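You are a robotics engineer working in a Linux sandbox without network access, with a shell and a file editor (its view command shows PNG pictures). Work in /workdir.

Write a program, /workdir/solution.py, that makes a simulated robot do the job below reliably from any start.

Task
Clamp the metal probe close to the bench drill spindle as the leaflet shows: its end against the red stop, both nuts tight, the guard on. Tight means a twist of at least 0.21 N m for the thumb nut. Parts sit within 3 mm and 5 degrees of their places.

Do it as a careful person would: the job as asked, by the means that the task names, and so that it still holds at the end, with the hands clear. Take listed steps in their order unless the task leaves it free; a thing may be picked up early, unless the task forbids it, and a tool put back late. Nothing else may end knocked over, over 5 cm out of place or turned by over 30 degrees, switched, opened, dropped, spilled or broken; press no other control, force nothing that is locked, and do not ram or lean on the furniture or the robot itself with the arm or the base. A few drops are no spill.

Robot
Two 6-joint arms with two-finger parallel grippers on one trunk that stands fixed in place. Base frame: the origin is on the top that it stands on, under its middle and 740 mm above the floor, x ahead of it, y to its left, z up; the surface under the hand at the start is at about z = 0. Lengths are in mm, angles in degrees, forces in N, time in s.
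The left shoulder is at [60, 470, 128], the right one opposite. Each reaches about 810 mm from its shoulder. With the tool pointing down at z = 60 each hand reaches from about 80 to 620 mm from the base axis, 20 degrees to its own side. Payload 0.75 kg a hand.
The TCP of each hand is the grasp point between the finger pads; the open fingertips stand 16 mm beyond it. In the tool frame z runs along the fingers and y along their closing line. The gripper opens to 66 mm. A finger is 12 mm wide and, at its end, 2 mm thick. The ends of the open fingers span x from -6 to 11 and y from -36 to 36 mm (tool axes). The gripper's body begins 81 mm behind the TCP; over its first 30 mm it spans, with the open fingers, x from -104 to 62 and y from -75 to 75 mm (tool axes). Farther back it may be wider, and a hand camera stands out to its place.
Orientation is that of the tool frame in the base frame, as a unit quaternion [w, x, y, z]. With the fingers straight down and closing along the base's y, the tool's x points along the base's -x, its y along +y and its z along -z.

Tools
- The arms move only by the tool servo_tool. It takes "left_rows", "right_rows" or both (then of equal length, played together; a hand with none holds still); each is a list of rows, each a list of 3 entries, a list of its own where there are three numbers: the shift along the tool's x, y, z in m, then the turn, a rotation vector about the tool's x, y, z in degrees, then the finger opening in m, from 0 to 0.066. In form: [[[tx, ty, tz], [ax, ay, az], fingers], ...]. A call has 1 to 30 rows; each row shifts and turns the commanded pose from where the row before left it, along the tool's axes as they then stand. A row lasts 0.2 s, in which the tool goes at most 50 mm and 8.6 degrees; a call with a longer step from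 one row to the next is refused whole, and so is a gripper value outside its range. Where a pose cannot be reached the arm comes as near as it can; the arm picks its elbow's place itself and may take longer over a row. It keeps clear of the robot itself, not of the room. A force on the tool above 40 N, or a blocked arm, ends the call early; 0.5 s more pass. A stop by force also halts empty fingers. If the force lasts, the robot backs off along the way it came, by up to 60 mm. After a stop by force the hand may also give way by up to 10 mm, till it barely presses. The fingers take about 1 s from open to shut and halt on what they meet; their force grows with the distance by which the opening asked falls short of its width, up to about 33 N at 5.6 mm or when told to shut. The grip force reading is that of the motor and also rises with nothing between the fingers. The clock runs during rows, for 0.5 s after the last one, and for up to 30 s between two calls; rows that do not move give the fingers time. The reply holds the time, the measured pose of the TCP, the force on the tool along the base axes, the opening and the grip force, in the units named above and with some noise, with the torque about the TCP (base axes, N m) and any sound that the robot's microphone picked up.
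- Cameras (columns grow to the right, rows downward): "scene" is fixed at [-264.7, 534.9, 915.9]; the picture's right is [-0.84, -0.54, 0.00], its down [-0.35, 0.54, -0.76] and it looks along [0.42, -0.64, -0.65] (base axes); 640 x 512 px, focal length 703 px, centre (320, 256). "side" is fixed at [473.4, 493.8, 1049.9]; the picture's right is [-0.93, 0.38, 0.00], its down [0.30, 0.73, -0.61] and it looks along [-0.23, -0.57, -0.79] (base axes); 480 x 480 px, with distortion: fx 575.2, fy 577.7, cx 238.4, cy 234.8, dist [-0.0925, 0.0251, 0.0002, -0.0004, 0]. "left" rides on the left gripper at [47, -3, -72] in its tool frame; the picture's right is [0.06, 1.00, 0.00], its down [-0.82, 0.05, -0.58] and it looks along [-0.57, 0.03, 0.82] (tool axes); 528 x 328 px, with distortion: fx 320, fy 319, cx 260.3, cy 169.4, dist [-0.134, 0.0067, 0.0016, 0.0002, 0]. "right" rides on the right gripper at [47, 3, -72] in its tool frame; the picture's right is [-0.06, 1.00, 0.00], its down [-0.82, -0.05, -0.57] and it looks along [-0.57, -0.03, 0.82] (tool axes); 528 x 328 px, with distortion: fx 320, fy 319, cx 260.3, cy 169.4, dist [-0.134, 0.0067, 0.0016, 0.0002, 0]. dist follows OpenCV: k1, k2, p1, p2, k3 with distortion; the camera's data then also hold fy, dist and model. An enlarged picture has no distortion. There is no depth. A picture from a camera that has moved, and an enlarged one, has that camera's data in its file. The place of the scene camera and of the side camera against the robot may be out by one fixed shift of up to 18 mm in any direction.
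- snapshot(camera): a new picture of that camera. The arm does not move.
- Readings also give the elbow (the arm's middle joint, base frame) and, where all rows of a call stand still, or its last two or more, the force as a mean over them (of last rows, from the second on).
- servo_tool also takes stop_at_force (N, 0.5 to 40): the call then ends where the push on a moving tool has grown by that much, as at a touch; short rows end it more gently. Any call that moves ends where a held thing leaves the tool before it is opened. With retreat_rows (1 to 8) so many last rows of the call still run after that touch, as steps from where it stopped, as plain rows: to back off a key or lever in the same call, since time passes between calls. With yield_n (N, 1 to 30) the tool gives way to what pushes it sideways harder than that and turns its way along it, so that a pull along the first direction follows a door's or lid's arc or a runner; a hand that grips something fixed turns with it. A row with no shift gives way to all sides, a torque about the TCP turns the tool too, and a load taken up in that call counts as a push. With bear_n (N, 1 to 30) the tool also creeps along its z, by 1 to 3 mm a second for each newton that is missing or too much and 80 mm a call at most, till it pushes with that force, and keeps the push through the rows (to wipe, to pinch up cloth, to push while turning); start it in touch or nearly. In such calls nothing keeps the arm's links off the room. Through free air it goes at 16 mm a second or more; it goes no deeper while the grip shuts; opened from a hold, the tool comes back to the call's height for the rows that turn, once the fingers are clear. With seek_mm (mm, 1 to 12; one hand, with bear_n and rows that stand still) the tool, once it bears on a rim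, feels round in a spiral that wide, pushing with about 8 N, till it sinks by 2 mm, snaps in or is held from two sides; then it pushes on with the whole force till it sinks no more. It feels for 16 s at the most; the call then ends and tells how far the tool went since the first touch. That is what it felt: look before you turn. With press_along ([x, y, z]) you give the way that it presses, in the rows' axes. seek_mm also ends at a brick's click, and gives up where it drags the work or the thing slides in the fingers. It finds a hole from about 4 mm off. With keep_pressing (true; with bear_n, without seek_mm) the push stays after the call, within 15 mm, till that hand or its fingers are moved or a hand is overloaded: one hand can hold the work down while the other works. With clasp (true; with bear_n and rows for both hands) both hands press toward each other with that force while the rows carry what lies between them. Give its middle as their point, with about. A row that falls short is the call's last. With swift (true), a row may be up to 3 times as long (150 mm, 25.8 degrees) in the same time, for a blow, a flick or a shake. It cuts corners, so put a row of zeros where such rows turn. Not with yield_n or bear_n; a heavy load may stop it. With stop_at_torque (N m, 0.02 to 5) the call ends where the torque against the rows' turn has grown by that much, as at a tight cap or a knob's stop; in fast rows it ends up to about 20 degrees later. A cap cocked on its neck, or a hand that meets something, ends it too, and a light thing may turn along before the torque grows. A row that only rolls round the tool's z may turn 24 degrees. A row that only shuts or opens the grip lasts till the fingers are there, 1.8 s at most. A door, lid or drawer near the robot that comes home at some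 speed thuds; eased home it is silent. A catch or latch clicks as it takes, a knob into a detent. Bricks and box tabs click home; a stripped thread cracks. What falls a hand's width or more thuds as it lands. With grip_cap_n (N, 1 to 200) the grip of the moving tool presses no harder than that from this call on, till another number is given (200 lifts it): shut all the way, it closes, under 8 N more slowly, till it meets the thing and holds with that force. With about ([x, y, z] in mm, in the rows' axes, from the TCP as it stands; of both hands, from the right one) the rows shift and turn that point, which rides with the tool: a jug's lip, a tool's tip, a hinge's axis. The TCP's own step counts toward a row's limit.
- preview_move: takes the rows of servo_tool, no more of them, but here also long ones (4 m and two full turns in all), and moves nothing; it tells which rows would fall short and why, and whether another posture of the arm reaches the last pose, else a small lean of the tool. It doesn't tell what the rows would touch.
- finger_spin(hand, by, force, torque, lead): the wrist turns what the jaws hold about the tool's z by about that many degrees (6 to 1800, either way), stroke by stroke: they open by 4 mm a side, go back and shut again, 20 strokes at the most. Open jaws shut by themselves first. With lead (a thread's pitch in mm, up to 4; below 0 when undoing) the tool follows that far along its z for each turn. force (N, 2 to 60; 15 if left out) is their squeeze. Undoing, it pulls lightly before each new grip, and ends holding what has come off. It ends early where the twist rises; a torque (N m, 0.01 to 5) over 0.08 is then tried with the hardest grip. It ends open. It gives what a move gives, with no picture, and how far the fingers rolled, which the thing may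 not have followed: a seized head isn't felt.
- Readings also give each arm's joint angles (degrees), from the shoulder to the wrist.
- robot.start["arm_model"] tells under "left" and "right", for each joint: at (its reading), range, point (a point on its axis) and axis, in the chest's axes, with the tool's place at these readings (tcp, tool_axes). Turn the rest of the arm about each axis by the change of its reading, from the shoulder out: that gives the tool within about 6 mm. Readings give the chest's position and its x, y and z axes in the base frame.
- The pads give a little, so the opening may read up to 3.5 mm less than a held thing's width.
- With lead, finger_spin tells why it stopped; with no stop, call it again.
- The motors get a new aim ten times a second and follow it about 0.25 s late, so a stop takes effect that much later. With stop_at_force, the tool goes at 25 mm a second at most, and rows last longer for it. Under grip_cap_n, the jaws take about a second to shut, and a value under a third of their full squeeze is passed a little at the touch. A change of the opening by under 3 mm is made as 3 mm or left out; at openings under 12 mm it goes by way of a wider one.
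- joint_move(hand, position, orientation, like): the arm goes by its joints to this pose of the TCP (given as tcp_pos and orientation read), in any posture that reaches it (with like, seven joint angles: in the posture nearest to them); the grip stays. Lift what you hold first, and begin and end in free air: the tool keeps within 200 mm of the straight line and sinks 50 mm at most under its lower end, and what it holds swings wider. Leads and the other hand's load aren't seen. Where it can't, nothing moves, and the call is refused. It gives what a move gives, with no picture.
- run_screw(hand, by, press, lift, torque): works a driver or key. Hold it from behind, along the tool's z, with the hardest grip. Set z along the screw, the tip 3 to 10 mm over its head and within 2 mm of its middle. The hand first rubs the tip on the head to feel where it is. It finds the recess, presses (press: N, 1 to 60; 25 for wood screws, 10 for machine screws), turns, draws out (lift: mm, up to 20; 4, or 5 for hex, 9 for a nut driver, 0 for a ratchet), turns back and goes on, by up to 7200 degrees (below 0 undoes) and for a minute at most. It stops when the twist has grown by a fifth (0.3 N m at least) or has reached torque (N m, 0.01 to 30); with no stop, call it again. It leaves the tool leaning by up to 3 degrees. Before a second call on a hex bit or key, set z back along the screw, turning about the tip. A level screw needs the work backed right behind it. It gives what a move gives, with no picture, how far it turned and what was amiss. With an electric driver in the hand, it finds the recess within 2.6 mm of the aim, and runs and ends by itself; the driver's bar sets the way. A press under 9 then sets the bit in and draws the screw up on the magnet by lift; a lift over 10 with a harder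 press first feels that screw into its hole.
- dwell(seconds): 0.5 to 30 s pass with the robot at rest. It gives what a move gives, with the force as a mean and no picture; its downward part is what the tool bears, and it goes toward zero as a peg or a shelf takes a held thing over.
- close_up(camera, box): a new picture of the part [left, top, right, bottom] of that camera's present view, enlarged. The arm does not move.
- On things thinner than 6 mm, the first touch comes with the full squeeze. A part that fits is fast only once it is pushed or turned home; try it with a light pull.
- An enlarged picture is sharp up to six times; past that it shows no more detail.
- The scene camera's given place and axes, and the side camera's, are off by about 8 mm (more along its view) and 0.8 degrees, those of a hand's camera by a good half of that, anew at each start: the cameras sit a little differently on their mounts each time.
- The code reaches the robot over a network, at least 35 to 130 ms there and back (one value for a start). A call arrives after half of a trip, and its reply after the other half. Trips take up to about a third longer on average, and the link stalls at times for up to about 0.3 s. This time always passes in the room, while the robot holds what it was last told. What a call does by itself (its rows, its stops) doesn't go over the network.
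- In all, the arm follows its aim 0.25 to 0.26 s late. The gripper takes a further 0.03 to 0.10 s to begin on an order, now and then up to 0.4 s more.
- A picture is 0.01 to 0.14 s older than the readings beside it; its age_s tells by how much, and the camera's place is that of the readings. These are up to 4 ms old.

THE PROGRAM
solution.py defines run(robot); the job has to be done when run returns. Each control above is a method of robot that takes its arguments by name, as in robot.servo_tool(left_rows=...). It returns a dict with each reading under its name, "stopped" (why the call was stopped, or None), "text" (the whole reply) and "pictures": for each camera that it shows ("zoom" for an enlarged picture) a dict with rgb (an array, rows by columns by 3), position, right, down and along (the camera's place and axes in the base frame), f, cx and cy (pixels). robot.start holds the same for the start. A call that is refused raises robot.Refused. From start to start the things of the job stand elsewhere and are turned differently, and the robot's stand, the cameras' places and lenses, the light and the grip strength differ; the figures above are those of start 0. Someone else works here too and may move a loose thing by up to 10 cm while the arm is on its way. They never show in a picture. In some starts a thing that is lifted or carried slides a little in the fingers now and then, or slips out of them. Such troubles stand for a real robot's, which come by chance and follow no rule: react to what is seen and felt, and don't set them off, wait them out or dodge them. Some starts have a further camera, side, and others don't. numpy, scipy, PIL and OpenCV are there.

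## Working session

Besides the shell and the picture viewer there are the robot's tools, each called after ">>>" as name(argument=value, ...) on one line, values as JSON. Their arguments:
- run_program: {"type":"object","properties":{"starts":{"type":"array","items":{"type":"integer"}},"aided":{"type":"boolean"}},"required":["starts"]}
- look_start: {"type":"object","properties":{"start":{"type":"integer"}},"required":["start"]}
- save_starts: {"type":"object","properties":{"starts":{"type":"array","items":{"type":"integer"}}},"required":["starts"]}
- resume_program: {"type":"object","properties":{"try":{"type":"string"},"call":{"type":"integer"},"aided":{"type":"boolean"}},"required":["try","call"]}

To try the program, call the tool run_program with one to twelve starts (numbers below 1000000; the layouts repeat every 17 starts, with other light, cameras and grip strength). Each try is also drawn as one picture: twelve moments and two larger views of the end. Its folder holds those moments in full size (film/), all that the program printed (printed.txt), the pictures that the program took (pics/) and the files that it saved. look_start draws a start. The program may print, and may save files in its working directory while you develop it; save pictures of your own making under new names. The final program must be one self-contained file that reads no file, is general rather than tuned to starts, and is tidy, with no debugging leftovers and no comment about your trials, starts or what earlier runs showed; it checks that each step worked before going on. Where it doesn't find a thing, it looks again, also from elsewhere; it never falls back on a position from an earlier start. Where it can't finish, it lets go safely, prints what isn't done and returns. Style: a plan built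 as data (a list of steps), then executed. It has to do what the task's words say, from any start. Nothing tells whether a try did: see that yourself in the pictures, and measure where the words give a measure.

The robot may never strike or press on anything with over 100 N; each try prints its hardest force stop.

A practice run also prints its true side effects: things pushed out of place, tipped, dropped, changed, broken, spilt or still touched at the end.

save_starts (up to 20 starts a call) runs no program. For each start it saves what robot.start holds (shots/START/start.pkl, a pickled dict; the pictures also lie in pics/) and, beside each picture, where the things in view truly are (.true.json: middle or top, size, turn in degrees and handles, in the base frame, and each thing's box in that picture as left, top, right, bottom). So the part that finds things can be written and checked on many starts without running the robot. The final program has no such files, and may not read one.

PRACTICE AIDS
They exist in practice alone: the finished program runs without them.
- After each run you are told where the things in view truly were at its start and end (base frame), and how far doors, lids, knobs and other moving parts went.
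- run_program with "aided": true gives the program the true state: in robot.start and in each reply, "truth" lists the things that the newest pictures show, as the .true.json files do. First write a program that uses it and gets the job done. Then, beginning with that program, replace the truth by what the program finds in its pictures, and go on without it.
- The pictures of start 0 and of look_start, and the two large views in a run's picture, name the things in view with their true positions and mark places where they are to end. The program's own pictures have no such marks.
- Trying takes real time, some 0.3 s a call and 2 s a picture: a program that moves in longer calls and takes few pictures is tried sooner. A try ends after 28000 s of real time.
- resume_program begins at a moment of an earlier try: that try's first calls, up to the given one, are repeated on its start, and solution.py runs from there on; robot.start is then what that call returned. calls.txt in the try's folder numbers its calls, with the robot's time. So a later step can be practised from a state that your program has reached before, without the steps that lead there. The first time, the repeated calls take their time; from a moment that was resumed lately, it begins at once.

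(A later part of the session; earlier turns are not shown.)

```bash
cd /workdir; for s in 19 21 22 ; do echo "=== $s"; awk '/===== Tighten the thumb nut by the drill/,/===== Fit the guard/' runs/014_start$s/printed.txt | grep -vE "settle|plate" | sed -E "s/ +#[0-9]+//g; s/'centre': //g; s/'yaw': //g; s/'tilt': //g" | grep -B3 -A3 -E "tighter|STOP|come tight|stroke" | cut -c1-200; done
```

```text
=== 19
===== Tighten the thumb nut by the drill
  stroke 90 35 [ 30.95  18.69 100.83  32.01  78.86  53.52]
   nut [-0.76  0.04  8.25 -0.29 -0.28 -0.  ] 0.76 [{[311.0, -195.0, 78.0], 102.0, 0}, {[311.0, -281.0, 78.0], 132.0, 0}]
  turned 0 601.4 8.3 28.5 0.03 [-0.06, 0.24, 0.0] [3.5, 0.3, 3.0]
  turned 1 609.2 7.9 28.2 0.1 [-0.17, 0.29, 0.07] [5.2, 2.5, 0.2]
--
  turned 23 762.9 1.2 28.2 0.14 [-0.01, 0.31, 0.1] [5.6, 2.3, -1.0]
   nut [-0.38 -0.1   0.61 -0.48 -0.33 -0.  ] 0.76 [{[311.0, -195.0, 70.0], 99.0, 0}, {[311.0, -281.0, 78.0], 132.0, 0}]
  turned 24 769.4 0.6 28.5 0.43 [-0.02, 0.35, 0.39] [5.0, 1.2, 0.9]
STOP stopped in row 4 (right hand): the torque grew by the amount asked; the commanded pose is now the measured one 28.8 [-5.7, -2.0, 0.4]
  turned 25 773.8 0.3 28.8 -0.36 [0.05, -0.13, -0.3] [-5.7, -2.0, 0.4]
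   nut [-0.13  0.06  0.46 -0.22  0.22  0.  ] 0.75 [{[311.0, -195.0, 70.0], 44.0, 0}, {[311.0, -281.0, 78.0], 132.0, 0}]
  tighter 0 -0.2 0.26 0.06 [-0.05, 0.22, 0.18] [8.1, 4.1, -0.4] 28.5
  tighter 2 0.6 0.44 0.06 [-0.07, 0.17, 0.37] [7.9, 3.2, 1.2] 28.5
  tighter 4 2.1 0.49 0.06 [-0.06, 0.09, 0.42] [8.0, 3.0, 0.2] 28.8
   nut [-0.31 -0.1   0.6  -0.49  0.19  0.  ] 0.76 [{[311.0, -195.0, 70.0], 43.0, 0}, {[311.0, -281.0, 78.0], 132.0, 0}]

===== state 11 call 510 clock 784.6 real 1664 cpu 76
===== Tighten the thumb nut by the end stop
  stroke 165 35 [40.14 23.77 92.61 -3.33 98.47 -5.21]
   nut [-0.04  0.07  7.96  0.39  0.01 -0.  ] 0.76 [{[311.0, -195.0, 70.0], 43.0, 0}, {[311.0, -281.0, 78.0], 132.0, 0}]
  turned 0 804.6 8.0 29.1 0.19 [0.0, 0.34, 0.08] [14.9, 6.2, -3.6]
  turned 1 813.3 7.4 28.5 0.15 [0.01, 0.25, 0.11] [5.4, 1.7, -0.1]
--
  turned 11 907.4 1.9 28.5 0.23 [-0.02, 0.3, 0.17] [13.3, 8.9, -1.7]
   nut [ 0.21  0.11  1.38  0.38 -0.17  0.  ] 0.75 [{[311.0, -195.0, 70.0], 43.0, 0}, {[311.0, -281.0, 71.0], -42.0, 0}]
  turned 12 916.3 1.4 29.1 0.23 [0.05, 0.29, 0.16] [12.5, 7.8, -1.1]
STOP stopped in row 22 (right hand): the force on the tool passed its limit at 47 N (the readings are from after the stop); the commanded pose is now the measured one 24.8 [-3.9, 1.0, 0.6]
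  turned 13 925.6 0.8 24.8 -0.18 [-0.07, -0.26, -0.09] [-3.9, 1.0, 0.6]
   nut [-0.13  0.29  0.42  0.17  1.03 -0.  ] 0.75 [{[311.0, -195.0, 70.0], 43.0, 0}, {[311.0, -281.0, 70.0], 93.0, 0}]
Tighten the thumb nut by the end stop: the thumb nut does not come tight
  stroke 165 35 [40.14 23.77 92.62 -3.34 98.47 -5.21]
   nut [ 0.02  0.12  0.43  0.6  -0.02 -0.  ] 0.76 [{[311.0, -195.0, 70.0], 43.0, 0}, {[311.0, -281.0, 70.0], 93.0, 0}]
STOP stopped in row 4 (right hand): the torque grew by the amount asked; the commanded pose is now the measured one 28.8 [3.4, 3.7, 1.5]
  turned 0 941.0 0.4 28.8 -0.11 [-0.13, 0.2, -0.12] [3.4, 3.7, 1.5]
   nut [-0.15  0.01  0.47  0.09  0.33 -0.  ] 0.75 [{[311.0, -195.0, 70.0], 43.0, 0}, {[311.0, -281.0, 70.0], 90.0, 0}]
  tighter 0 -0.6 0.18 0.1 [-0.32, 0.05, 0.2] [7.4, 5.5, 0.9] 28.2
  tighter 2 0.9 0.35 0.1 [0.05, -0.24, 0.34] [0.5, 1.4, -0.7] 28.2
  tighter 4 2.6 0.42 0.1 [0.07, -0.32, 0.4] [-7.3, -5.0, -2.1] 28.2
  tighter 6 4.1 0.43 0.1 [0.1, -0.34, 0.44] [-3.7, -4.2, -1.9] 28.2
  tighter 8 5.7 0.52 0.1 [0.17, -0.3, 0.51] [-4.1, -3.0, -2.2] 28.2
   nut [-0.04  0.27  0.57  0.2   0.15 -0.  ] 0.75 [{[311.0, -195.0, 70.0], 43.0, 0}, {[311.0, -281.0, 70.0], 88.0, 0}]

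===== state 12 call 589 clock 953.6 real 2041 cpu 83
=== 21
===== Tighten the thumb nut by the drill
  stroke 90 35 [ 28.59  17.49 102.69  31.92  78.51  52.84]
   nut [-0.14 -0.46  7.76  0.04 -0.31  0.  ] 0.74 [{[311.0, -195.0, 78.0], 141.0, 0}, {[311.0, -281.0, 78.0], -61.0, 0}]
  turned 0 562.6 7.8 29.2 0.03 [0.05, 0.26, 0.02] [4.2, 3.7, 4.4]
  turned 1 570.4 7.4 29.2 0.06 [0.07, 0.23, 0.06] [1.7, 2.0, 5.1]
--
  turned 46 888.6 -0.3 28.8 -0.07 [0.03, 0.18, -0.09] [5.0, 2.9, 1.2]
  turned 47 895.8 -0.6 28.8 -0.02 [0.02, 0.26, -0.04] [6.4, 5.6, 0.4]
   nut [-0.36  0.02  0.39 -0.25 -0.19 -0.  ] 0.73 [{[311.0, -195.0, 70.0], 96.0, 0}, {[311.0, -281.0, 78.0], -61.0, 0}]
Tighten the thumb nut by the drill: the thumb nut does not come tight
  stroke 90 35 [ 28.59  17.49 102.69  31.92  78.51  52.84]
   nut [-0.32 -0.22  0.19 -0.06 -0.06  0.  ] 0.74 [{[311.0, -195.0, 70.0], 96.0, 0}, {[311.0, -281.0, 78.0], -61.0, 0}]
  turned 0 914.7 0.2 28.8 -0.03 [0.01, 0.27, -0.05] [6.3, 4.4, 0.7]
  turned 1 923.2 -0.1 28.8 -0.03 [0.0, 0.27, -0.05] [7.0, 5.5, 0.6]
--
  turned 20 1066.1 0.4 29.2 0.1 [0.03, 0.28, 0.08] [7.0, 5.6, 0.7]
  turned 21 1074.4 0.1 29.2 0.11 [-0.02, 0.24, 0.09] [7.5, 7.0, 0.9]
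  turned 22 1083.0 -0.2 29.2 0.11 [-0.04, 0.32, 0.1] [6.1, 5.3, 0.3]
STOP stopped in row 12 (right hand): the held thing left the tool; the commanded pose is now the measured one 0.0 [-0.3, -0.6, 1.1]
  turned 23 1089.4 -0.5 0.0 -0.02 [-0.04, -0.24, -0.02] [-0.3, -0.6, 1.1]
   nut [-0.2  -0.23  0.17 -0.32 -0.01 -0.  ] 0.73 [{[311.0, -195.0, 70.0], 94.0, 0}, {[311.0, -281.0, 78.0], -102.0, 0}]
Tighten the thumb nut by the drill: the thumb nut does not come tight
  stroke 90 35 [ 28.59  17.49 102.69  31.92  78.51  52.84]
   nut [-0.19 -0.51  0.32 -0.18  0.12  0.  ] 0.73 [{[311.0, -195.0, 70.0], 94.0, 0}, {[311.0, -281.0, 78.0], -102.0, 0}]
  turned 0 1109.2 0.3 28.8 0.08 [0.01, 0.34, 0.06] [7.3, 5.9, 0.5]
  turned 1 1115.3 0.0 29.0 0.01 [0.05, 0.24, 0.0] [6.6, 6.8, -0.4]
--
  turned 10 1181.6 -0.4 29.2 0.05 [0.02, 0.34, 0.03] [6.0, 5.1, -0.4]
  turned 11 1187.7 -0.7 29.2 -0.0 [0.04, 0.3, -0.01] [4.8, 5.2, 0.9]
   nut [-0.23 -0.09  0.52 -0.26 -0.12 -0.  ] 0.74 [{[311.0, -195.0, 70.0], 91.0, 0}, {[311.0, -281.0, 78.0], -102.0, 0}]
STOP stopped in row 10 (right hand): the torque grew by the amount asked; the commanded pose is now the measured one 27.8 [-4.9, -2.5, 0.1]
  turned 12 1194.7 0.5 27.8 -0.12 [-0.1, -0.17, -0.03] [-4.9, -2.5, 0.1]
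   nut [-0.4  -0.3   0.43 -0.25 -0.11 -0.  ] 0.73 [{[311.0, -195.0, 70.0], 91.0, 0}, {[311.0, -281.0, 78.0], -102.0, 0}]
  tighter 0 -0.3 0.22 0.06 [-0.01, 0.22, 0.1] [11.0, 4.8, -0.6] 29.2
  tighter 2 1.3 0.27 0.06 [-0.02, 0.04, 0.17] [8.3, 4.1, -0.2] 29.0
  tighter 4 3.1 0.32 0.06 [-0.14, 0.12, 0.23] [8.7, 2.8, 0.2] 28.8
  tighter 6 5.1 0.35 0.06 [-0.11, 0.15, 0.24] [10.4, 3.0, -0.2] 28.8
  tighter 8 7.2 0.41 0.06 [-0.19, 0.14, 0.3] [10.1, 3.2, 0.6] 28.4
  tighter 10 8.7 0.37 0.06 [-0.2, -0.04, 0.28] [6.6, 3.7, -2.2] 28.4
  tighter 12 10.4 0.59 0.06 [-0.08, 0.14, 0.47] [10.0, 4.4, 0.5] 28.4
   nut [ 0.04 -0.31  0.28 -0.01  0.18  0.  ] 0.74 [{[311.0, -195.0, 70.0], 91.0, 0}, {[311.0, -281.0, 78.0], -102.0, 0}]

===== state 11 call 706 clock 1210.1 real 2929 cpu 71
===== Tighten the thumb nut by the end stop
  stroke 165 35 [37.98 22.46 94.73 -3.47 97.65 -5.38]
   nut [ 0.09  0.08  7.99  0.59 -0.49  0.01] 0.7 [{[311.0, -195.0, 70.0], 91.0, 0}, {[311.0, -281.0, 78.0], -102.0, 0}]
  turned 0 1231.6 8.0 29.2 0.14 [0.13, 0.14, 0.08] [8.7, 2.5, -0.1]
  turned 1 1240.4 7.4 28.6 0.09 [0.17, 0.22, 0.07] [0.9, -2.8, 7.1]
--
  turned 18 1401.0 -1.0 28.8 0.45 [0.22, 0.35, 0.44] [-7.3, -14.0, 11.0]
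  turned 19 1411.0 -1.6 29.4 0.22 [0.14, 0.26, 0.14] [9.0, 1.4, -2.6]
   nut [-0.16 -0.09  0.32  0.27 -0.61  0.  ] 0.7 [{[311.0, -195.0, 70.0], 91.0, 0}, {[311.0, -281.0, 70.0], -119.0, 0}]
STOP stopped in row 4 (right hand): the torque grew by the amount asked; the commanded pose is now the measured one 28.8 [1.0, 0.5, 0.3]
  turned 20 1416.4 0.3 28.8 -0.07 [-0.16, 0.19, -0.07] [1.0, 0.5, 0.3]
   nut [-0.06 -0.22  0.01  0.57 -0.09  0.  ] 0.72 [{[311.0, -195.0, 70.0], 91.0, 0}, {[311.0, -281.0, 70.0], -119.0, 0}]
  tighter 0 -0.8 0.01 0.15 [0.33, -0.04, 0.0] [-8.1, -6.1, -3.3] 28.4
  tighter 2 0.9 0.24 0.15 [0.19, -0.19, 0.22] [-12.9, -9.7, -3.8] 28.6
  tighter 4 2.6 0.2 0.15 [0.19, -0.2, 0.2] [-12.9, -11.0, -1.7] 28.8
  tighter 6 4.5 0.25 0.15 [0.24, -0.17, 0.24] [-9.5, -6.8, -0.8] 28.8
  tighter 8 6.7 0.2 0.15 [0.14, -0.08, 0.2] [-7.6, -5.3, 0.0] 28.8
  tighter 10 8.7 0.2 0.15 [0.09, 0.04, 0.2] [-3.7, -2.9, 0.0] 29.2
  tighter 12 10.6 0.27 0.15 [-0.18, 0.11, 0.27] [2.3, 1.3, -0.3] 29.2
  tighter 14 13.2 0.25 0.15 [-0.27, 0.13, 0.25] [8.2, 4.9, 1.2] 29.2
  tighter 16 15.2 0.24 0.15 [-0.2, 0.14, 0.24] [10.5, 5.9, 0.7] 29.2
  tighter 18 17.3 0.17 0.15 [-0.12, 0.0, 0.16] [5.9, 4.3, 0.0] 29.2
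  tighter 20 19.2 0.19 0.15 [-0.2, 0.17, 0.18] [10.0, 5.6, 1.1] 29.2
  tighter 22 21.7 0.1 0.15 [-0.06, 0.16, 0.07] [9.1, 6.8, 1.1] 29.0
  tighter 24 23.7 0.16 0.15 [-0.18, 0.1, 0.16] [9.6, 3.8, 0.1] 28.8
  tighter 26 25.7 0.09 0.15 [-0.11, 0.06, 0.08] [5.9, 3.2, -0.4] 28.8
  tighter 28 27.9 0.1 0.15 [-0.01, 0.3, 0.07] [12.0, 5.9, 0.6] 28.6
  tighter 30 29.2 0.29 0.15 [-0.19, 0.06, 0.27] [8.4, 3.7, 0.3] 28.6
  tighter 32 30.8 0.38 0.15 [-0.14, 0.17, 0.36] [9.6, 4.4, 1.2] 28.4
  tighter 34 32.5 0.47 0.15 [-0.2, 0.1, 0.44] [8.9, 4.9, 0.2] 28.4
  tighter 36 34.4 0.42 0.15 [-0.15, 0.13, 0.41] [9.8, 2.8, -0.1] 28.8
  tighter 38 36.7 0.38 0.15 [-0.17, 0.11, 0.35] [10.0, 4.4, -0.5] 28.8
  tighter 40 38.6 0.39 0.15 [-0.1, 0.1, 0.35] [9.9, 4.6, -0.8] 29.0
  tighter 42 40.9 0.4 0.15 [-0.18, 0.14, 0.36] [10.7, 4.0, 0.1] 29.2
  tighter 44 42.8 0.38 0.15 [-0.12, 0.13, 0.34] [10.1, 4.0, -2.3] 29.2
  tighter 46 45.2 0.31 0.15 [-0.16, 0.15, 0.26] [11.7, 4.3, -1.4] 29.2
  tighter 48 47.5 0.33 0.15 [-0.17, 0.14, 0.27] [11.9, 5.2, -1.0] 29.2
  tighter 50 49.3 0.34 0.15 [-0.21, 0.13, 0.3] [11.4, 3.6, -2.7] 29.2
  tighter 52 51.4 0.25 0.15 [-0.12, 0.15, 0.21] [10.2, 3.5, -0.9] 29.2
  tighter 54 53.6 0.25 0.15 [-0.23, 0.15, 0.2] [10.2, 4.0, -1.1] 29.0
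  tighter 56 55.4 0.21 0.15 [-0.04, 0.15, 0.17] [8.4, 3.0, -1.9] 28.8
  tighter 58 57.7 0.2 0.15 [-0.15, 0.19, 0.15] [9.1, 3.4, -0.8] 28.8
  tighter 60 59.9 0.33 0.15 [-0.26, 0.19, 0.29] [8.5, 2.5, -0.3] 28.6
  tighter 62 61.1 0.42 0.15 [-0.19, 0.17, 0.35] [11.3, 4.3, -1.4] 28.4
  tighter 64 62.5 0.48 0.15 [-0.18, 0.23, 0.43] [9.6, 1.9, -0.3] 28.4
  tighter 66 64.5 0.46 0.15 [-0.1, 0.15, 0.4] [10.5, 3.0, -1.8] 28.6
  tighter 68 65.9 0.5 0.15 [0.0, 0.08, 0.46] [8.4, 1.4, -1.4] 28.8
  tighter 70 68.4 0.47 0.15 [-0.06, 0.13, 0.42] [9.3, 2.7, -1.7] 28.8
  tighter 72 70.3 0.43 0.15 [-0.03, 0.09, 0.38] [9.6, 2.4, -2.4] 29.0
  tighter 74 73.0 0.47 0.15 [-0.16, 0.17, 0.41] [9.9, 2.9, -0.5] 29.2
  tighter 76 74.9 0.39 0.15 [-0.15, 0.16, 0.33] [9.7, 2.3, -1.9] 29.2
  tighter 78 76.9 0.41 0.15 [-0.1, 0.21, 0.35] [8.6, 2.7, -0.3] 29.2
  tighter 80 79.3 0.38 0.15 [-0.08, 0.17, 0.31] [9.5, 3.1, -1.8] 29.2
  tighter 82 80.8 0.36 0.15 [-0.06, 0.19, 0.29] [9.6, 3.2, -1.8] 29.2
   nut [-0.11  0.01  0.19  0.38 -0.44  0.  ] 0.7 [{[311.0, -195.0, 70.0], 91.0, 0}, {[311.0, -281.0, 70.0], -123.0, 0}]
  tighter 0 -0.4 0.01 0.15 [0.18, -0.18, 0.0] [-9.7, -7.9, -1.2] 28.8
  tighter 2 1.1 0.19 0.15 [0.04, -0.25, 0.18] [-9.5, -6.8, -0.2] 28.4
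  tighter 4 2.7 0.31 0.15 [-0.11, -0.04, 0.31] [-4.6, -4.5, 2.5] 28.4
  tighter 6 4.5 0.33 0.15 [-0.17, -0.05, 0.33] [-4.7, -3.7, 3.9] 28.6
  tighter 8 6.3 0.38 0.15 [-0.01, -0.15, 0.39] [-6.9, -6.3, 3.2] 28.8
  tighter 10 8.5 0.34 0.15 [-0.14, -0.07, 0.34] [-4.9, -3.5, 0.9] 28.8
  tighter 12 10.6 0.29 0.15 [-0.04, -0.14, 0.29] [-3.2, -2.6, 2.4] 28.8
  tighter 14 12.7 0.34 0.15 [-0.19, 0.08, 0.34] [2.1, 0.8, 4.2] 29.2
  tighter 16 14.9 0.25 0.15 [-0.1, 0.08, 0.25] [7.5, 3.9, 4.2] 29.2
  tighter 18 16.7 0.25 0.15 [-0.11, 0.01, 0.25] [1.5, 0.8, 0.4] 29.2
  tighter 20 19.1 0.24 0.15 [-0.12, -0.03, 0.23] [2.1, 2.0, -0.4] 29.2
  tighter 22 21.4 0.24 0.15 [-0.27, 0.13, 0.23] [9.2, 4.9, 2.0] 29.2
  tighter 24 23.2 0.2 0.15 [-0.18, 0.22, 0.19] [10.5, 5.0, 2.7] 29.2
  tighter 26 25.8 0.16 0.15 [-0.26, 0.13, 0.14] [8.9, 4.8, 2.3] 29.0
  tighter 28 27.6 0.19 0.15 [-0.25, 0.14, 0.18] [10.5, 3.8, 2.1] 28.8
  tighter 30 29.8 0.22 0.15 [-0.22, 0.14, 0.18] [9.7, 5.7, 1.9] 28.8
  tighter 32 31.8 0.21 0.15 [-0.27, 0.13, 0.18] [8.7, 3.9, 1.0] 28.4
  tighter 34 33.3 0.35 0.15 [-0.23, 0.2, 0.32] [10.0, 4.6, 2.4] 28.4
  tighter 36 34.9 0.42 0.15 [-0.2, 0.13, 0.41] [9.2, 2.6, 3.1] 28.4
  tighter 38 36.6 0.44 0.15 [-0.27, 0.23, 0.4] [11.3, 5.1, 2.4] 28.6
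  tighter 40 38.5 0.43 0.15 [-0.15, 0.12, 0.39] [9.9, 4.2, 1.8] 28.8
  tighter 42 40.9 0.46 0.15 [-0.19, 0.11, 0.42] [11.3, 4.8, -0.1] 28.8
  tighter 44 42.8 0.43 0.15 [-0.19, 0.17, 0.38] [9.6, 4.6, 0.1] 29.0
  tighter 46 44.9 0.4 0.15 [-0.17, 0.11, 0.35] [9.4, 4.6, 0.0] 29.2
  tighter 48 46.8 0.34 0.15 [-0.07, 0.06, 0.32] [5.0, 1.6, -1.2] 29.2
  tighter 50 49.1 0.39 0.15 [-0.19, 0.18, 0.35] [10.3, 3.4, 0.9] 29.2
  tighter 52 51.1 0.38 0.15 [-0.22, 0.18, 0.33] [9.8, 3.7, 0.1] 29.2
  tighter 54 53.1 0.35 0.15 [-0.15, 0.15, 0.3] [9.4, 3.2, -1.0] 29.2
  tighter 56 55.5 0.31 0.15 [-0.18, 0.2, 0.25] [9.5, 2.9, 0.5] 29.2
  tighter 58 58.0 0.23 0.15 [-0.22, 0.19, 0.17] [10.7, 2.5, 1.0] 28.8
  tighter 60 60.1 0.27 0.15 [-0.17, 0.21, 0.19] [11.6, 3.9, -1.3] 28.8
  tighter 62 61.6 0.3 0.15 [-0.11, 0.2, 0.24] [9.4, 1.9, 1.0] 28.8
  tighter 64 63.5 0.38 0.15 [-0.2, 0.16, 0.3] [10.6, 2.7, -0.3] 28.4
  tighter 66 65.2 0.47 0.15 [-0.19, 0.22, 0.42] [10.1, 0.5, 0.5] 28.4
  tighter 68 66.7 0.48 0.15 [-0.13, 0.11, 0.4] [10.6, 2.8, -1.3] 28.4
  tighter 70 68.7 0.5 0.15 [-0.13, 0.14, 0.44] [10.4, 1.0, 0.8] 28.8
  tighter 72 70.6 0.52 0.15 [-0.12, 0.11, 0.45] [8.9, 2.4, 1.2] 28.8
  tighter 74 72.7 0.5 0.15 [-0.17, 0.12, 0.43] [10.6, 1.8, -1.9] 28.8
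  tighter 76 74.8 0.25 0.15 [-0.08, -0.21, 0.23] [4.5, -0.1, -4.3] 29.2
  tighter 78 76.7 0.46 0.15 [-0.13, 0.12, 0.39] [8.8, 1.5, -2.0] 29.2
  tighter 80 79.2 0.45 0.15 [-0.1, 0.14, 0.37] [10.4, 2.6, -2.1] 29.2
  tighter 82 81.0 0.4 0.15 [-0.11, 0.2, 0.32] [9.4, 3.1, -1.2] 29.2
   nut [ 0.03 -0.05  0.3   0.39 -0.58  0.  ] 0.7 [{[311.0, -195.0, 70.0], 91.0, 0}, {[311.0, -281.0, 70.0], -126.0, 0}]
  tighter 0 -0.4 -0.01 0.15 [0.12, -0.25, -0.03] [-10.7, -8.1, 0.2] 28.8
  tighter 2 1.7 0.07 0.15 [0.11, -0.23, 0.06] [-8.5, -7.1, 0.2] 28.8
  tighter 4 3.4 0.06 0.15 [0.01, 0.03, 0.05] [-6.4, -4.3, -0.1] 28.6
  tighter 6 5.1 0.21 0.15 [0.05, -0.13, 0.2] [-5.9, -4.1, 0.6] 28.4
  tighter 8 6.5 0.29 0.15 [0.09, -0.19, 0.29] [-5.5, -4.1, 0.4] 28.4
  tighter 10 8.2 0.36 0.15 [0.03, -0.22, 0.36] [-4.8, -3.0, 0.1] 28.4
  tighter 12 10.3 0.35 0.15 [-0.22, -0.02, 0.35] [0.8, 0.8, 0.3] 28.8
  tighter 14 12.7 0.32 0.15 [-0.14, 0.13, 0.31] [5.3, 3.7, 0.6] 28.8
  tighter 16 14.8 0.33 0.15 [-0.22, 0.15, 0.33] [7.0, 4.2, 1.9] 29.0
  tighter 18 16.9 0.34 0.15 [-0.23, 0.11, 0.33] [9.8, 6.0, 0.4] 29.2
  tighter 20 18.6 0.31 0.15 [-0.21, 0.1, 0.3] [5.8, 4.0, -2.7] 29.2
  tighter 22 21.0 0.22 0.15 [-0.14, 0.1, 0.22] [6.9, 3.2, -2.0] 29.2
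  tighter 24 23.0 0.24 0.15 [-0.14, 0.21, 0.23] [10.8, 5.6, 0.4] 29.2
  tighter 26 25.0 0.17 0.15 [0.0, -0.09, 0.16] [3.5, 2.0, -2.5] 29.2
  tighter 28 27.4 0.21 0.15 [-0.17, 0.15, 0.2] [9.5, 4.3, -0.4] 29.2
  tighter 30 29.4 0.17 0.15 [-0.19, 0.16, 0.15] [11.2, 4.9, 0.6] 29.0
  tighter 32 31.8 0.21 0.15 [-0.2, 0.15, 0.18] [9.0, 4.8, 1.6] 28.8
  tighter 34 34.1 0.17 0.15 [-0.26, 0.12, 0.13] [11.7, 5.5, -0.6] 28.8
  tighter 36 35.2 0.24 0.15 [-0.22, 0.14, 0.22] [7.7, 2.5, -1.4] 28.4
  tighter 38 36.8 0.4 0.15 [-0.2, 0.16, 0.35] [10.4, 5.2, -2.1] 28.4
  tighter 40 38.4 0.46 0.15 [-0.12, 0.15, 0.43] [10.1, 3.5, -0.4] 28.4
  tighter 42 40.5 0.44 0.15 [-0.14, 0.1, 0.38] [11.8, 5.9, -0.4] 28.8
  tighter 44 42.1 0.46 0.15 [-0.17, 0.12, 0.42] [9.8, 3.4, 0.0] 28.8
  tighter 46 44.9 0.41 0.15 [-0.22, 0.16, 0.37] [8.9, 4.0, -0.8] 29.0
  tighter 48 46.7 0.37 0.15 [-0.15, 0.18, 0.34] [10.3, 2.3, 0.3] 29.2
  tighter 50 48.9 0.39 0.15 [-0.17, 0.1, 0.35] [8.9, 3.4, -0.7] 29.2
  tighter 52 51.0 0.38 0.15 [-0.17, 0.17, 0.33] [10.6, 3.0, -1.6] 29.2
  tighter 54 53.0 0.36 0.15 [-0.19, 0.18, 0.32] [8.5, 2.6, -0.4] 29.2
  tighter 56 55.1 0.33 0.15 [-0.13, 0.17, 0.28] [9.1, 2.7, -1.6] 29.2
  tighter 58 57.5 0.34 0.15 [-0.16, 0.16, 0.27] [9.8, 3.3, -0.7] 29.2
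  tighter 60 59.8 0.29 0.15 [-0.2, 0.18, 0.22] [10.5, 2.7, -0.9] 29.0
  tighter 62 61.9 0.31 0.15 [-0.08, 0.14, 0.23] [11.1, 2.8, -1.4] 28.8
  tighter 64 63.7 0.28 0.15 [-0.09, 0.12, 0.21] [8.5, 2.5, -2.7] 28.8
  tighter 66 65.8 0.22 0.15 [-0.1, 0.1, 0.16] [7.9, 1.5, -2.6] 28.4
  tighter 68 67.5 0.49 0.15 [-0.19, 0.19, 0.4] [10.2, 2.6, -1.0] 28.4
  tighter 70 69.1 0.51 0.15 [-0.08, 0.11, 0.44] [9.2, 1.2, -1.0] 28.4
  tighter 72 70.6 0.54 0.15 [-0.1, 0.08, 0.43] [10.9, 3.4, -1.5] 28.4
  tighter 74 72.9 0.59 0.15 [-0.23, 0.13, 0.48] [10.5, 3.2, -1.1] 28.6
   nut [ 0.01  0.2   0.3   0.3  -0.86  0.  ] 0.7 [{[311.0, -195.0, 70.0], 92.0, 0}, {[311.0, -281.0, 70.0], -128.0, 0}]

===== state 12 call 924 clock 1575.8 real 4218 cpu 77
=== 22
===== Tighten the thumb nut by the drill
  stroke 90 35 [ 30.87  18.26 101.41  32.01  78.75  53.42]
   nut [-0.41 -0.25  8.04 -0.06  0.43 -0.01] 0.76 [{[311.0, -281.0, 78.0], -23.0, 0}, {[311.0, -195.0, 78.0], 131.0, 0}]
  turned 0 596.6 8.0 28.3 0.07 [0.07, 0.41, 0.05] [6.2, 5.4, 4.2]
  turned 1 604.7 7.7 28.3 0.06 [0.17, 0.48, 0.04] [6.3, 6.2, 1.6]
--
  turned 22 746.7 1.2 28.3 0.02 [0.01, 0.51, 0.02] [3.2, 4.3, 4.2]
  turned 23 755.3 0.9 28.3 0.18 [0.08, 0.59, 0.15] [8.9, 8.1, 0.4]
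   nut [-0.36 -0.02  0.66 -0.35  0.16 -0.  ] 0.75 [{[311.0, -281.0, 78.0], -23.0, 0}, {[311.0, -195.0, 70.0], 127.0, 0}]
STOP stopped in row 6 (right hand): the torque grew by the amount asked; the commanded pose is now the measured one 28.3 [-6.2, -0.9, 0.4]
  turned 24 761.4 0.7 28.3 -0.53 [0.12, -0.3, -0.47] [-6.2, -0.9, 0.4]
   nut [-0.31  0.09  0.77 -0.25  0.27 -0.  ] 0.75 [{[311.0, -281.0, 78.0], -23.0, 0}, {[311.0, -195.0, 70.0], 100.0, 0}]
  tighter 0 -1.2 0.38 0.06 [-0.18, 0.2, 0.3] [13.7, 12.8, -4.5] 28.0
  tighter 2 0.6 0.46 0.06 [-0.15, 0.14, 0.38] [14.3, 13.1, -6.9] 28.0
   nut [-0.22 -0.1   0.4  -0.26  0.11 -0.  ] 0.76 [{[311.0, -281.0, 78.0], -23.0, 0}, {[311.0, -195.0, 70.0], 99.0, 0}]

===== state 11 call 559 clock 770.5 real 1566 cpu 76
===== Tighten the thumb nut by the end stop
  stroke 165 35 [40.11 23.33 93.24 -3.32 98.29 -5.18]
   nut [ 0.01 -0.26  7.96  0.47 -0.05  0.  ] 0.72 [{[311.0, -281.0, 78.0], -23.0, 0}, {[311.0, -195.0, 70.0], 99.0, 0}]
  turned 0 790.3 8.0 28.3 0.16 [0.11, 0.37, 0.06] [18.9, 13.7, -8.6]
  turned 1 799.0 7.4 29.0 0.26 [0.07, 0.32, 0.22] [10.9, 10.3, 0.8]
--
   nut [ 0.17 -0.21  1.48  0.39 -0.57  0.  ] 0.72 [{[311.0, -281.0, 71.0], 149.0, 0}, {[311.0, -195.0, 70.0], 99.0, 0}]
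  turned 12 906.5 1.5 28.3 0.28 [0.0, 0.48, 0.19] [15.6, 9.3, -2.6]
  turned 13 916.8 0.9 29.0 0.29 [0.06, 0.35, 0.22] [11.5, 7.6, -1.2]
STOP stopped in row 8 (right hand): the torque grew by the amount asked; the commanded pose is now the measured one 28.3 [-6.6, -2.6, 0.2]
  turned 14 924.8 0.3 28.3 -0.29 [0.15, -0.23, -0.27] [-6.6, -2.6, 0.2]
   nut [-0.08 -0.42  0.14 -0.37 -0.33  0.  ] 0.71 [{[311.0, -281.0, 70.0], 142.0, 0}, {[311.0, -195.0, 70.0], 100.0, 0}]
  tighter 0 -0.2 0.1 0.19 [0.12, -0.41, 0.1] [-2.0, -1.9, -14.1] 28.7
  tighter 2 1.9 0.1 0.19 [0.05, -0.28, 0.1] [-0.6, -0.6, -9.0] 28.7
  tighter 4 4.1 0.12 0.19 [0.08, -0.32, 0.11] [-1.4, -0.5, -8.6] 28.3
  tighter 6 6.0 0.08 0.19 [0.12, -0.4, 0.09] [-4.9, -5.4, -9.7] 28.3
  tighter 8 7.5 0.18 0.19 [0.12, -0.44, 0.17] [-5.0, -2.7, -11.2] 28.3
  tighter 10 8.9 0.26 0.19 [0.13, -0.45, 0.26] [-5.6, -4.8, -15.6] 28.3
  tighter 12 10.3 0.39 0.19 [0.13, -0.41, 0.39] [-5.0, -3.8, -15.7] 28.3
  tighter 14 11.9 0.41 0.19 [0.04, -0.35, 0.41] [-1.7, -0.9, -14.8] 28.3
  tighter 16 13.7 0.48 0.19 [-0.18, 0.12, 0.47] [11.3, 8.1, -10.8] 28.3
  tighter 18 16.0 0.54 0.19 [-0.06, -0.16, 0.52] [5.1, 4.5, -10.8] 28.7
  tighter 20 17.9 0.52 0.19 [-0.21, 0.11, 0.5] [9.4, 6.5, -9.8] 28.7
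  tighter 22 20.3 0.43 0.19 [-0.14, 0.09, 0.42] [6.8, 4.1, -11.3] 28.7
  tighter 24 22.5 0.36 0.19 [-0.21, 0.11, 0.35] [11.5, 5.8, -9.0] 29.0
  tighter 26 24.2 0.37 0.19 [0.01, -0.05, 0.35] [7.7, 4.9, -8.8] 29.0
  tighter 28 26.8 0.35 0.19 [-0.18, 0.09, 0.31] [10.1, 7.5, -8.4] 29.0
  tighter 30 29.0 0.29 0.19 [-0.15, 0.17, 0.26] [11.8, 7.2, -9.3] 29.0
  tighter 32 30.7 0.35 0.19 [-0.22, 0.12, 0.33] [11.8, 5.6, -8.0] 29.0
  tighter 34 32.8 0.32 0.19 [-0.25, 0.15, 0.28] [10.7, 6.4, -9.1] 29.0
  tighter 36 35.6 0.26 0.19 [-0.19, 0.15, 0.22] [10.4, 5.5, -7.9] 29.0
  tighter 38 37.5 0.26 0.19 [-0.17, 0.12, 0.22] [10.6, 4.9, -10.3] 28.7
  tighter 40 40.0 0.26 0.19 [-0.23, 0.13, 0.2] [12.7, 6.8, -8.8] 28.7
  tighter 42 41.9 0.25 0.19 [-0.21, 0.13, 0.21] [8.1, 3.8, -9.4] 28.3
  tighter 44 43.2 0.32 0.19 [-0.21, 0.15, 0.26] [11.8, 6.0, -9.6] 28.3
  tighter 46 44.8 0.46 0.19 [-0.26, 0.15, 0.38] [12.8, 7.5, -10.1] 28.3
  tighter 48 46.3 0.5 0.19 [-0.16, 0.09, 0.44] [10.4, 5.7, -10.0] 28.3
  tighter 50 48.4 0.53 0.19 [-0.25, 0.1, 0.46] [12.2, 6.5, -9.6] 28.3
  tighter 52 50.0 0.61 0.19 [-0.14, 0.06, 0.55] [12.1, 4.5, -9.7] 28.3
   nut [-0.13 -0.1   0.04  0.26 -0.51  0.  ] 0.72 [{[311.0, -281.0, 70.0], 134.0, 0}, {[311.0, -195.0, 70.0], 100.0, 0}]

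===== state 12 call 651 clock 963.0 real 2024 cpu 80
```

```bash
cd /workdir; ls runs/014_start22; grep -il crack runs/014*/*.txt; tail -3 runs/014_start22/calls.txt | cut -c1-300; awk '/===== Fit the strap by the end stop/,/===== Fit the collar by the drill/' runs/014_start22/printed.txt | grep -vE "settle [0-9]" | sed -E "s/ +#/ #/g" | cut -c1-260
```

```text
calls.txt
dumps.pkl
film
film.png
pics
printed.txt
solution.py
states.pkl
682 1019.1 s servo_tool
683 1022.5 s servo_tool
684 1023.4 s servo_tool
===== Fit the strap by the end stop
detour [ 145.52 -367.27    4.9 ] (30, 0.0, 36, 0.0) [ 182.08 -341.2     0.      0.      0.    -30.  ]
 #83 #84   measure [ 148.12 -368.44    0.88   -4.23    2.45    7.95] 0.78 1.5
 #85 #86   measure [ 148.06 -368.03    1.62   -2.41    2.72    7.79] 0.75 0.8
  at grasp [-0.63  0.53 -1.78  0.13 -0.15  0.1 ] [ 146.03 -366.77    7.89]
  gripped 19.2 32.9 [-0.33  0.32 -0.42 -0.22 -0.15  0.44]
  far off [9.21 1.57 8.3 ] [ 0.09  0.5  -0.59  0.56 -0.05 -0.06]
STOP stopped in row 2 (right hand): the force on the tool passed its limit at 41 N (the readings are from after the stop); the commanded pose is now the measured one 18.9 [-1.0, -0.5, 4.1]
 #87 #88   held [  5.45   0.71  -8.55  -0.92 -15.51   5.12] 0.23 width 18.9
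  plate [-0.28 -0.   -0.15  0.05 -0.02 -0.09] 0.71 8
STOP stopped in row 3 (right hand): the force on the tool passed its limit at 41 N (the readings are from after the stop); the commanded pose is now the measured one 19.2 [-1.6, -0.1, -6.0]
direct [ 180.   -340.      4.75] 40 0.0
 #89 #90   measure [ 184.11 -340.02   -0.05   -0.04   -0.03  -26.4 ] 0.02 2.2
 #91   plate [-0.69 -0.72  1.01 -0.17  0.05 -0.08] 0.68 204
  found [('strap', [202.0, -319.0, 5.0], 1, np.float64(1.29)), ('thumb nut', [345.0, -434.0, 9.0], 0, np.float64(1.12)), ('collar', [265.0, -486.0, 4.0], 0, np.float64(1.05)), ('collar', [256.0, -388.0, 4.0], 0, np.float64(0.88))]
Fit the strap by the end stop: the strap is not where it was
direct [ 201.63 -318.76    5.31] 20 0.0
 #92 #93   measure [ 203.39 -320.      1.81    0.74   -0.    -25.99] 0.7 1.3
 #94 #95   measure [ 203.43 -320.07    1.75    1.1    -0.92  -25.93] 0.7 0.1
  at grasp [-0.61 -1.78  0.5   0.38 -0.3   0.22] [ 200.26 -320.72    5.95]
  gripped 19.2 33.8 [-1.01 -2.57  1.42  0.34 -0.42  0.34]
 #96 #97   held [ 0.23 -2.62 -0.65  0.55 -2.73 -0.04] 0.65 width 19.2
  plate [ 0.2   0.14  0.49  0.09  0.02 -0.  ] 0.76 168
 #98 #99   held [-0.03 -0.03 -0.04 -0.1   0.12 -0.15] 0.65 width 19.2
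  plate [-0.02 -0.4   0.43  0.18 -0.05 -0.04] 0.78 151
  down 26.0 26.0 [ 10.57  -0.4  -23.8    0.02  -0.06  -0.07] [2.1, 0.9, 4.7]
  down 8.0 7.1 [ 3.41  0.01 -6.28  0.03  0.02  0.09] [0.3, -0.3, 4.4]
  down -4 0.5 [ 1.28 -0.09 -0.04 -0.25 -0.01 -0.14] [2.8, 0.6, 17.2]
 #100 #101   result [-0.27  0.03  2.75 -0.5  -0.47 -0.55] 0.8

===== state 6 call 350 clock 439.0 real 869 cpu 61
===== Fit the collar by the drill
```

```bash
cd /workdir; awk '/===== Fit the strap by the end stop/,/Giving up/' runs/014_start28/printed.txt | sed -E "s/ +#/ #/g" | cut -c1-260; cat dev/sh.py dev/lib.py
```

```text
===== Fit the strap by the end stop
direct [ 185.7  -444.71    4.86] 40 0.0
 #75 #76   measure [ 188.05 -445.04    1.22   -0.38    0.96   -4.11] 0.77 1.2
  settle 0 [0.45 0.29 0.78] 0.38 [ 0.38 -0.15  0.16  0.16 -0.35  0.25]
 #77 #78   measure [ 187.24 -445.22    0.31   -0.42    2.25   -4.14] 0.79 1.1
  at grasp [-0.21  0.67 -1.76 -0.18 -0.07 -0.28] [ 185.85 -444.35    6.56]
  gripped 19.2 33.0 [-0.1   0.94 -1.27 -0.03  0.07 -0.34]
 #79 #80   held [ 1.76  0.84 -4.08 -0.88 -8.89  1.33] 0.36 width 19.2
  plate [ 0.2  -0.26  0.22  0.14 -0.34 -0.09] 0.77 152
  settle 0 [0.27 0.48 0.25] 0.18 [ 0.36 -0.14  0.07  0.19 -0.23  0.23]
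 #81 #82   held [  2.96  -0.5    3.46  -0.28 -24.36  -1.54] 0.43 width 19.2
  plate [-0.13 -0.    0.13  0.07 -0.39 -0.06] 0.75 115
Fit the strap by the end stop: there is no free way for the arm
 #83 #84   held [ 1.13  0.29 -0.64  1.3  -7.28 -0.41] 0.71 width 19.2
  plate [ 0.12 -0.16  0.22  0.15 -0.33 -0.09] 0.77 146
Fit the strap by the end stop: there is no free way for the arm
 #85 #86   held [ 0.19  0.05  0.08  0.29 -0.04  0.01] 0.71 width 19.2
  plate [ 0.18 -0.03  0.27  0.13 -0.27 -0.06] 0.76 147
Fit the strap by the end stop: there is no free way for the arm
 #87 #88   held [ 0.06  0.    0.01 -0.02 -0.01 -0.  ] 0.72 width 19.2
  plate [ 0.21 -0.13  0.08  0.1  -0.28 -0.06] 0.77 155
Fit the strap by the end stop: there is no free way for the arm
 #89 #90   held [-0.01 -0.   -0.02 -0.01  0.02 -0.01] 0.72 width 19.2
  plate [-0.15 -0.05  0.21  0.11 -0.22 -0.06] 0.76 153
Fit the strap by the end stop: there is no free way for the arm
 #91 #92   held [ 0.04  0.01  0.    0.06 -0.01  0.01] 0.71 width 19.2
  plate [ 0.11 -0.03  0.2   0.09 -0.24 -0.06] 0.77 157
Fit the strap by the end stop: there is no free way for the arm
 #93 #94   held [ 0.18  0.03  0.1   0.   -0.04 -0.03] 0.71 width 19.2
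  plate [ 0.11  0.02  0.28  0.12 -0.21 -0.07] 0.77 162
Fit the strap by the end stop: there is no free way for the arm
Giving up: there is no free way for the arm
"""usage: sh.py RUN n n n ... (n: picture numbers; suffix r = raw) -> pics/m.png"""
exec(open('/workdir/dev/lib.py').read())
D=load(sys.argv[1]); ims=[]
for a in sys.argv[2:]:
    raw=a.endswith('r'); i=int(a.rstrip('r')); d=D[i]; v=viewof(d)
    nxt=D[min(i+(1 if 'dist' not in d['pic'] else 2),len(D)-1)]
    items=[] if raw else [(PLATE,d['plate'])]+[(KIND[n].shape,p) for n,p,m,h in d['parts']]
    k=min(1.0,700/v.size[0]) if v.size[0]>600 else 700/v.size[0]
    im=overlay(v,items,k=k,gain=1.3).copy()
    cv2.putText(im,'#%d'%i,(5,18),0,0.6,(255,255,0),2); ims.append(im)
mont(ims,2)
from scipy.optimize import least_squares
import glob,os,sys,pickle,json
_here='/workdir/dev'
for _f in sorted(glob.glob(_here+'/../src/[0-9]*.py')): exec(compile(open(_f).read(),_f,'exec'))
from PIL import Image
np.set_printoptions(precision=2, suppress=True, linewidth=200)
def campose(p): return frame(np.array([p['right'],p['down'],p['along']]).T,p['position'])
def toolpose(r,h='right'):
    q=r[h+'_orientation']; return frame(Rotation.from_quat([*q[1:],q[0]]).as_matrix(),r[h+'_tcp_pos'])
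def overlay(view,items,k=2,rot=True,blockers=(),gain=1.0):
    im=cv2.resize(np.clip(255*(view.rgb/255)**(1/gain),0,255).astype(np.uint8),None,fx=k,fy=k,interpolation=cv2.INTER_CUBIC)
    for shape,pose in items:
        e=Edges(view,shape,pose,1.0,blockers)
        if not len(e.points): continue
        m,t=e.match(pose,0.3)
        for p,tt,w in zip(e.pixels,t,e.weight):
            c=(0,255,0) if tt>0.3*w else (255,0,255)
            cv2.circle(im,tuple(int(round(x*16)) for x in ((p+.5)*k-.5)),12,c,-1,cv2.LINE_AA,4)
    return im[::-1,::-1] if rot else im
def mont(ims,nc,out='/workdir/pics/m.png'):
    ims=list(ims); h=max(i.shape[0] for i in ims); w=max(i.shape[1] for i in ims)
    M=np.zeros((h*((len(ims)+nc-1)//nc),w*nc,3),np.uint8)
    for k,i in enumerate(ims): M[k//nc*h:k//nc*h+i.shape[0],k%nc*w:k%nc*w+i.shape[1]]=i
    Image.fromarray(M).save(out)
def load(run):
    run=glob.glob('/workdir/runs/'+run+'*')[0]
    D=pickle.load(open(run+'/dumps.pkl','rb'))
    for d in D:
        if d['pic']['rgb'].ndim<3: d['pic']['rgb']=cv2.imdecode(d['pic']['rgb'],1)[...,::-1].copy()
    return D
KIND={k.name:k for k in KINDS}
def viewof(d): return View(d['pic'],d['pose'],moved(finger_planes(round(d['width'])),d['tool']))
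class FakeRobot:
    def __init__(s,start): s.start=start
def bench_of(run,key):
    s=pickle.load(open(glob.glob('/workdir/runs/'+run+'*')[0]+'/states.pkl','rb'))[key]
    b=Bench(FakeRobot(s['start'])); arm,room=b.arm,b.room
    for k,v in s['arm'].items(): setattr(arm,k,v)
    arm.reply=s['reply']; arm.calibration.values,arm.calibration.sights,room.floor=s['values'],s['sights'],s['floor']
    room.fixed={k:Solid(*v) for k,v in s['fixed'].items()}
    for k,pose,merit,mounted,held in s['parts']:
        p=Part(KINDS[k],pose,merit); p.mounted=mounted; room.parts.append(p)
    return b
def log(*a): print(*a)
def dump(*a): pass
```

```bash
cd /workdir; python3 dev/sh.py 014_start22 83 85 87r 88 89 92 98 100
```

```text
(no output)
```

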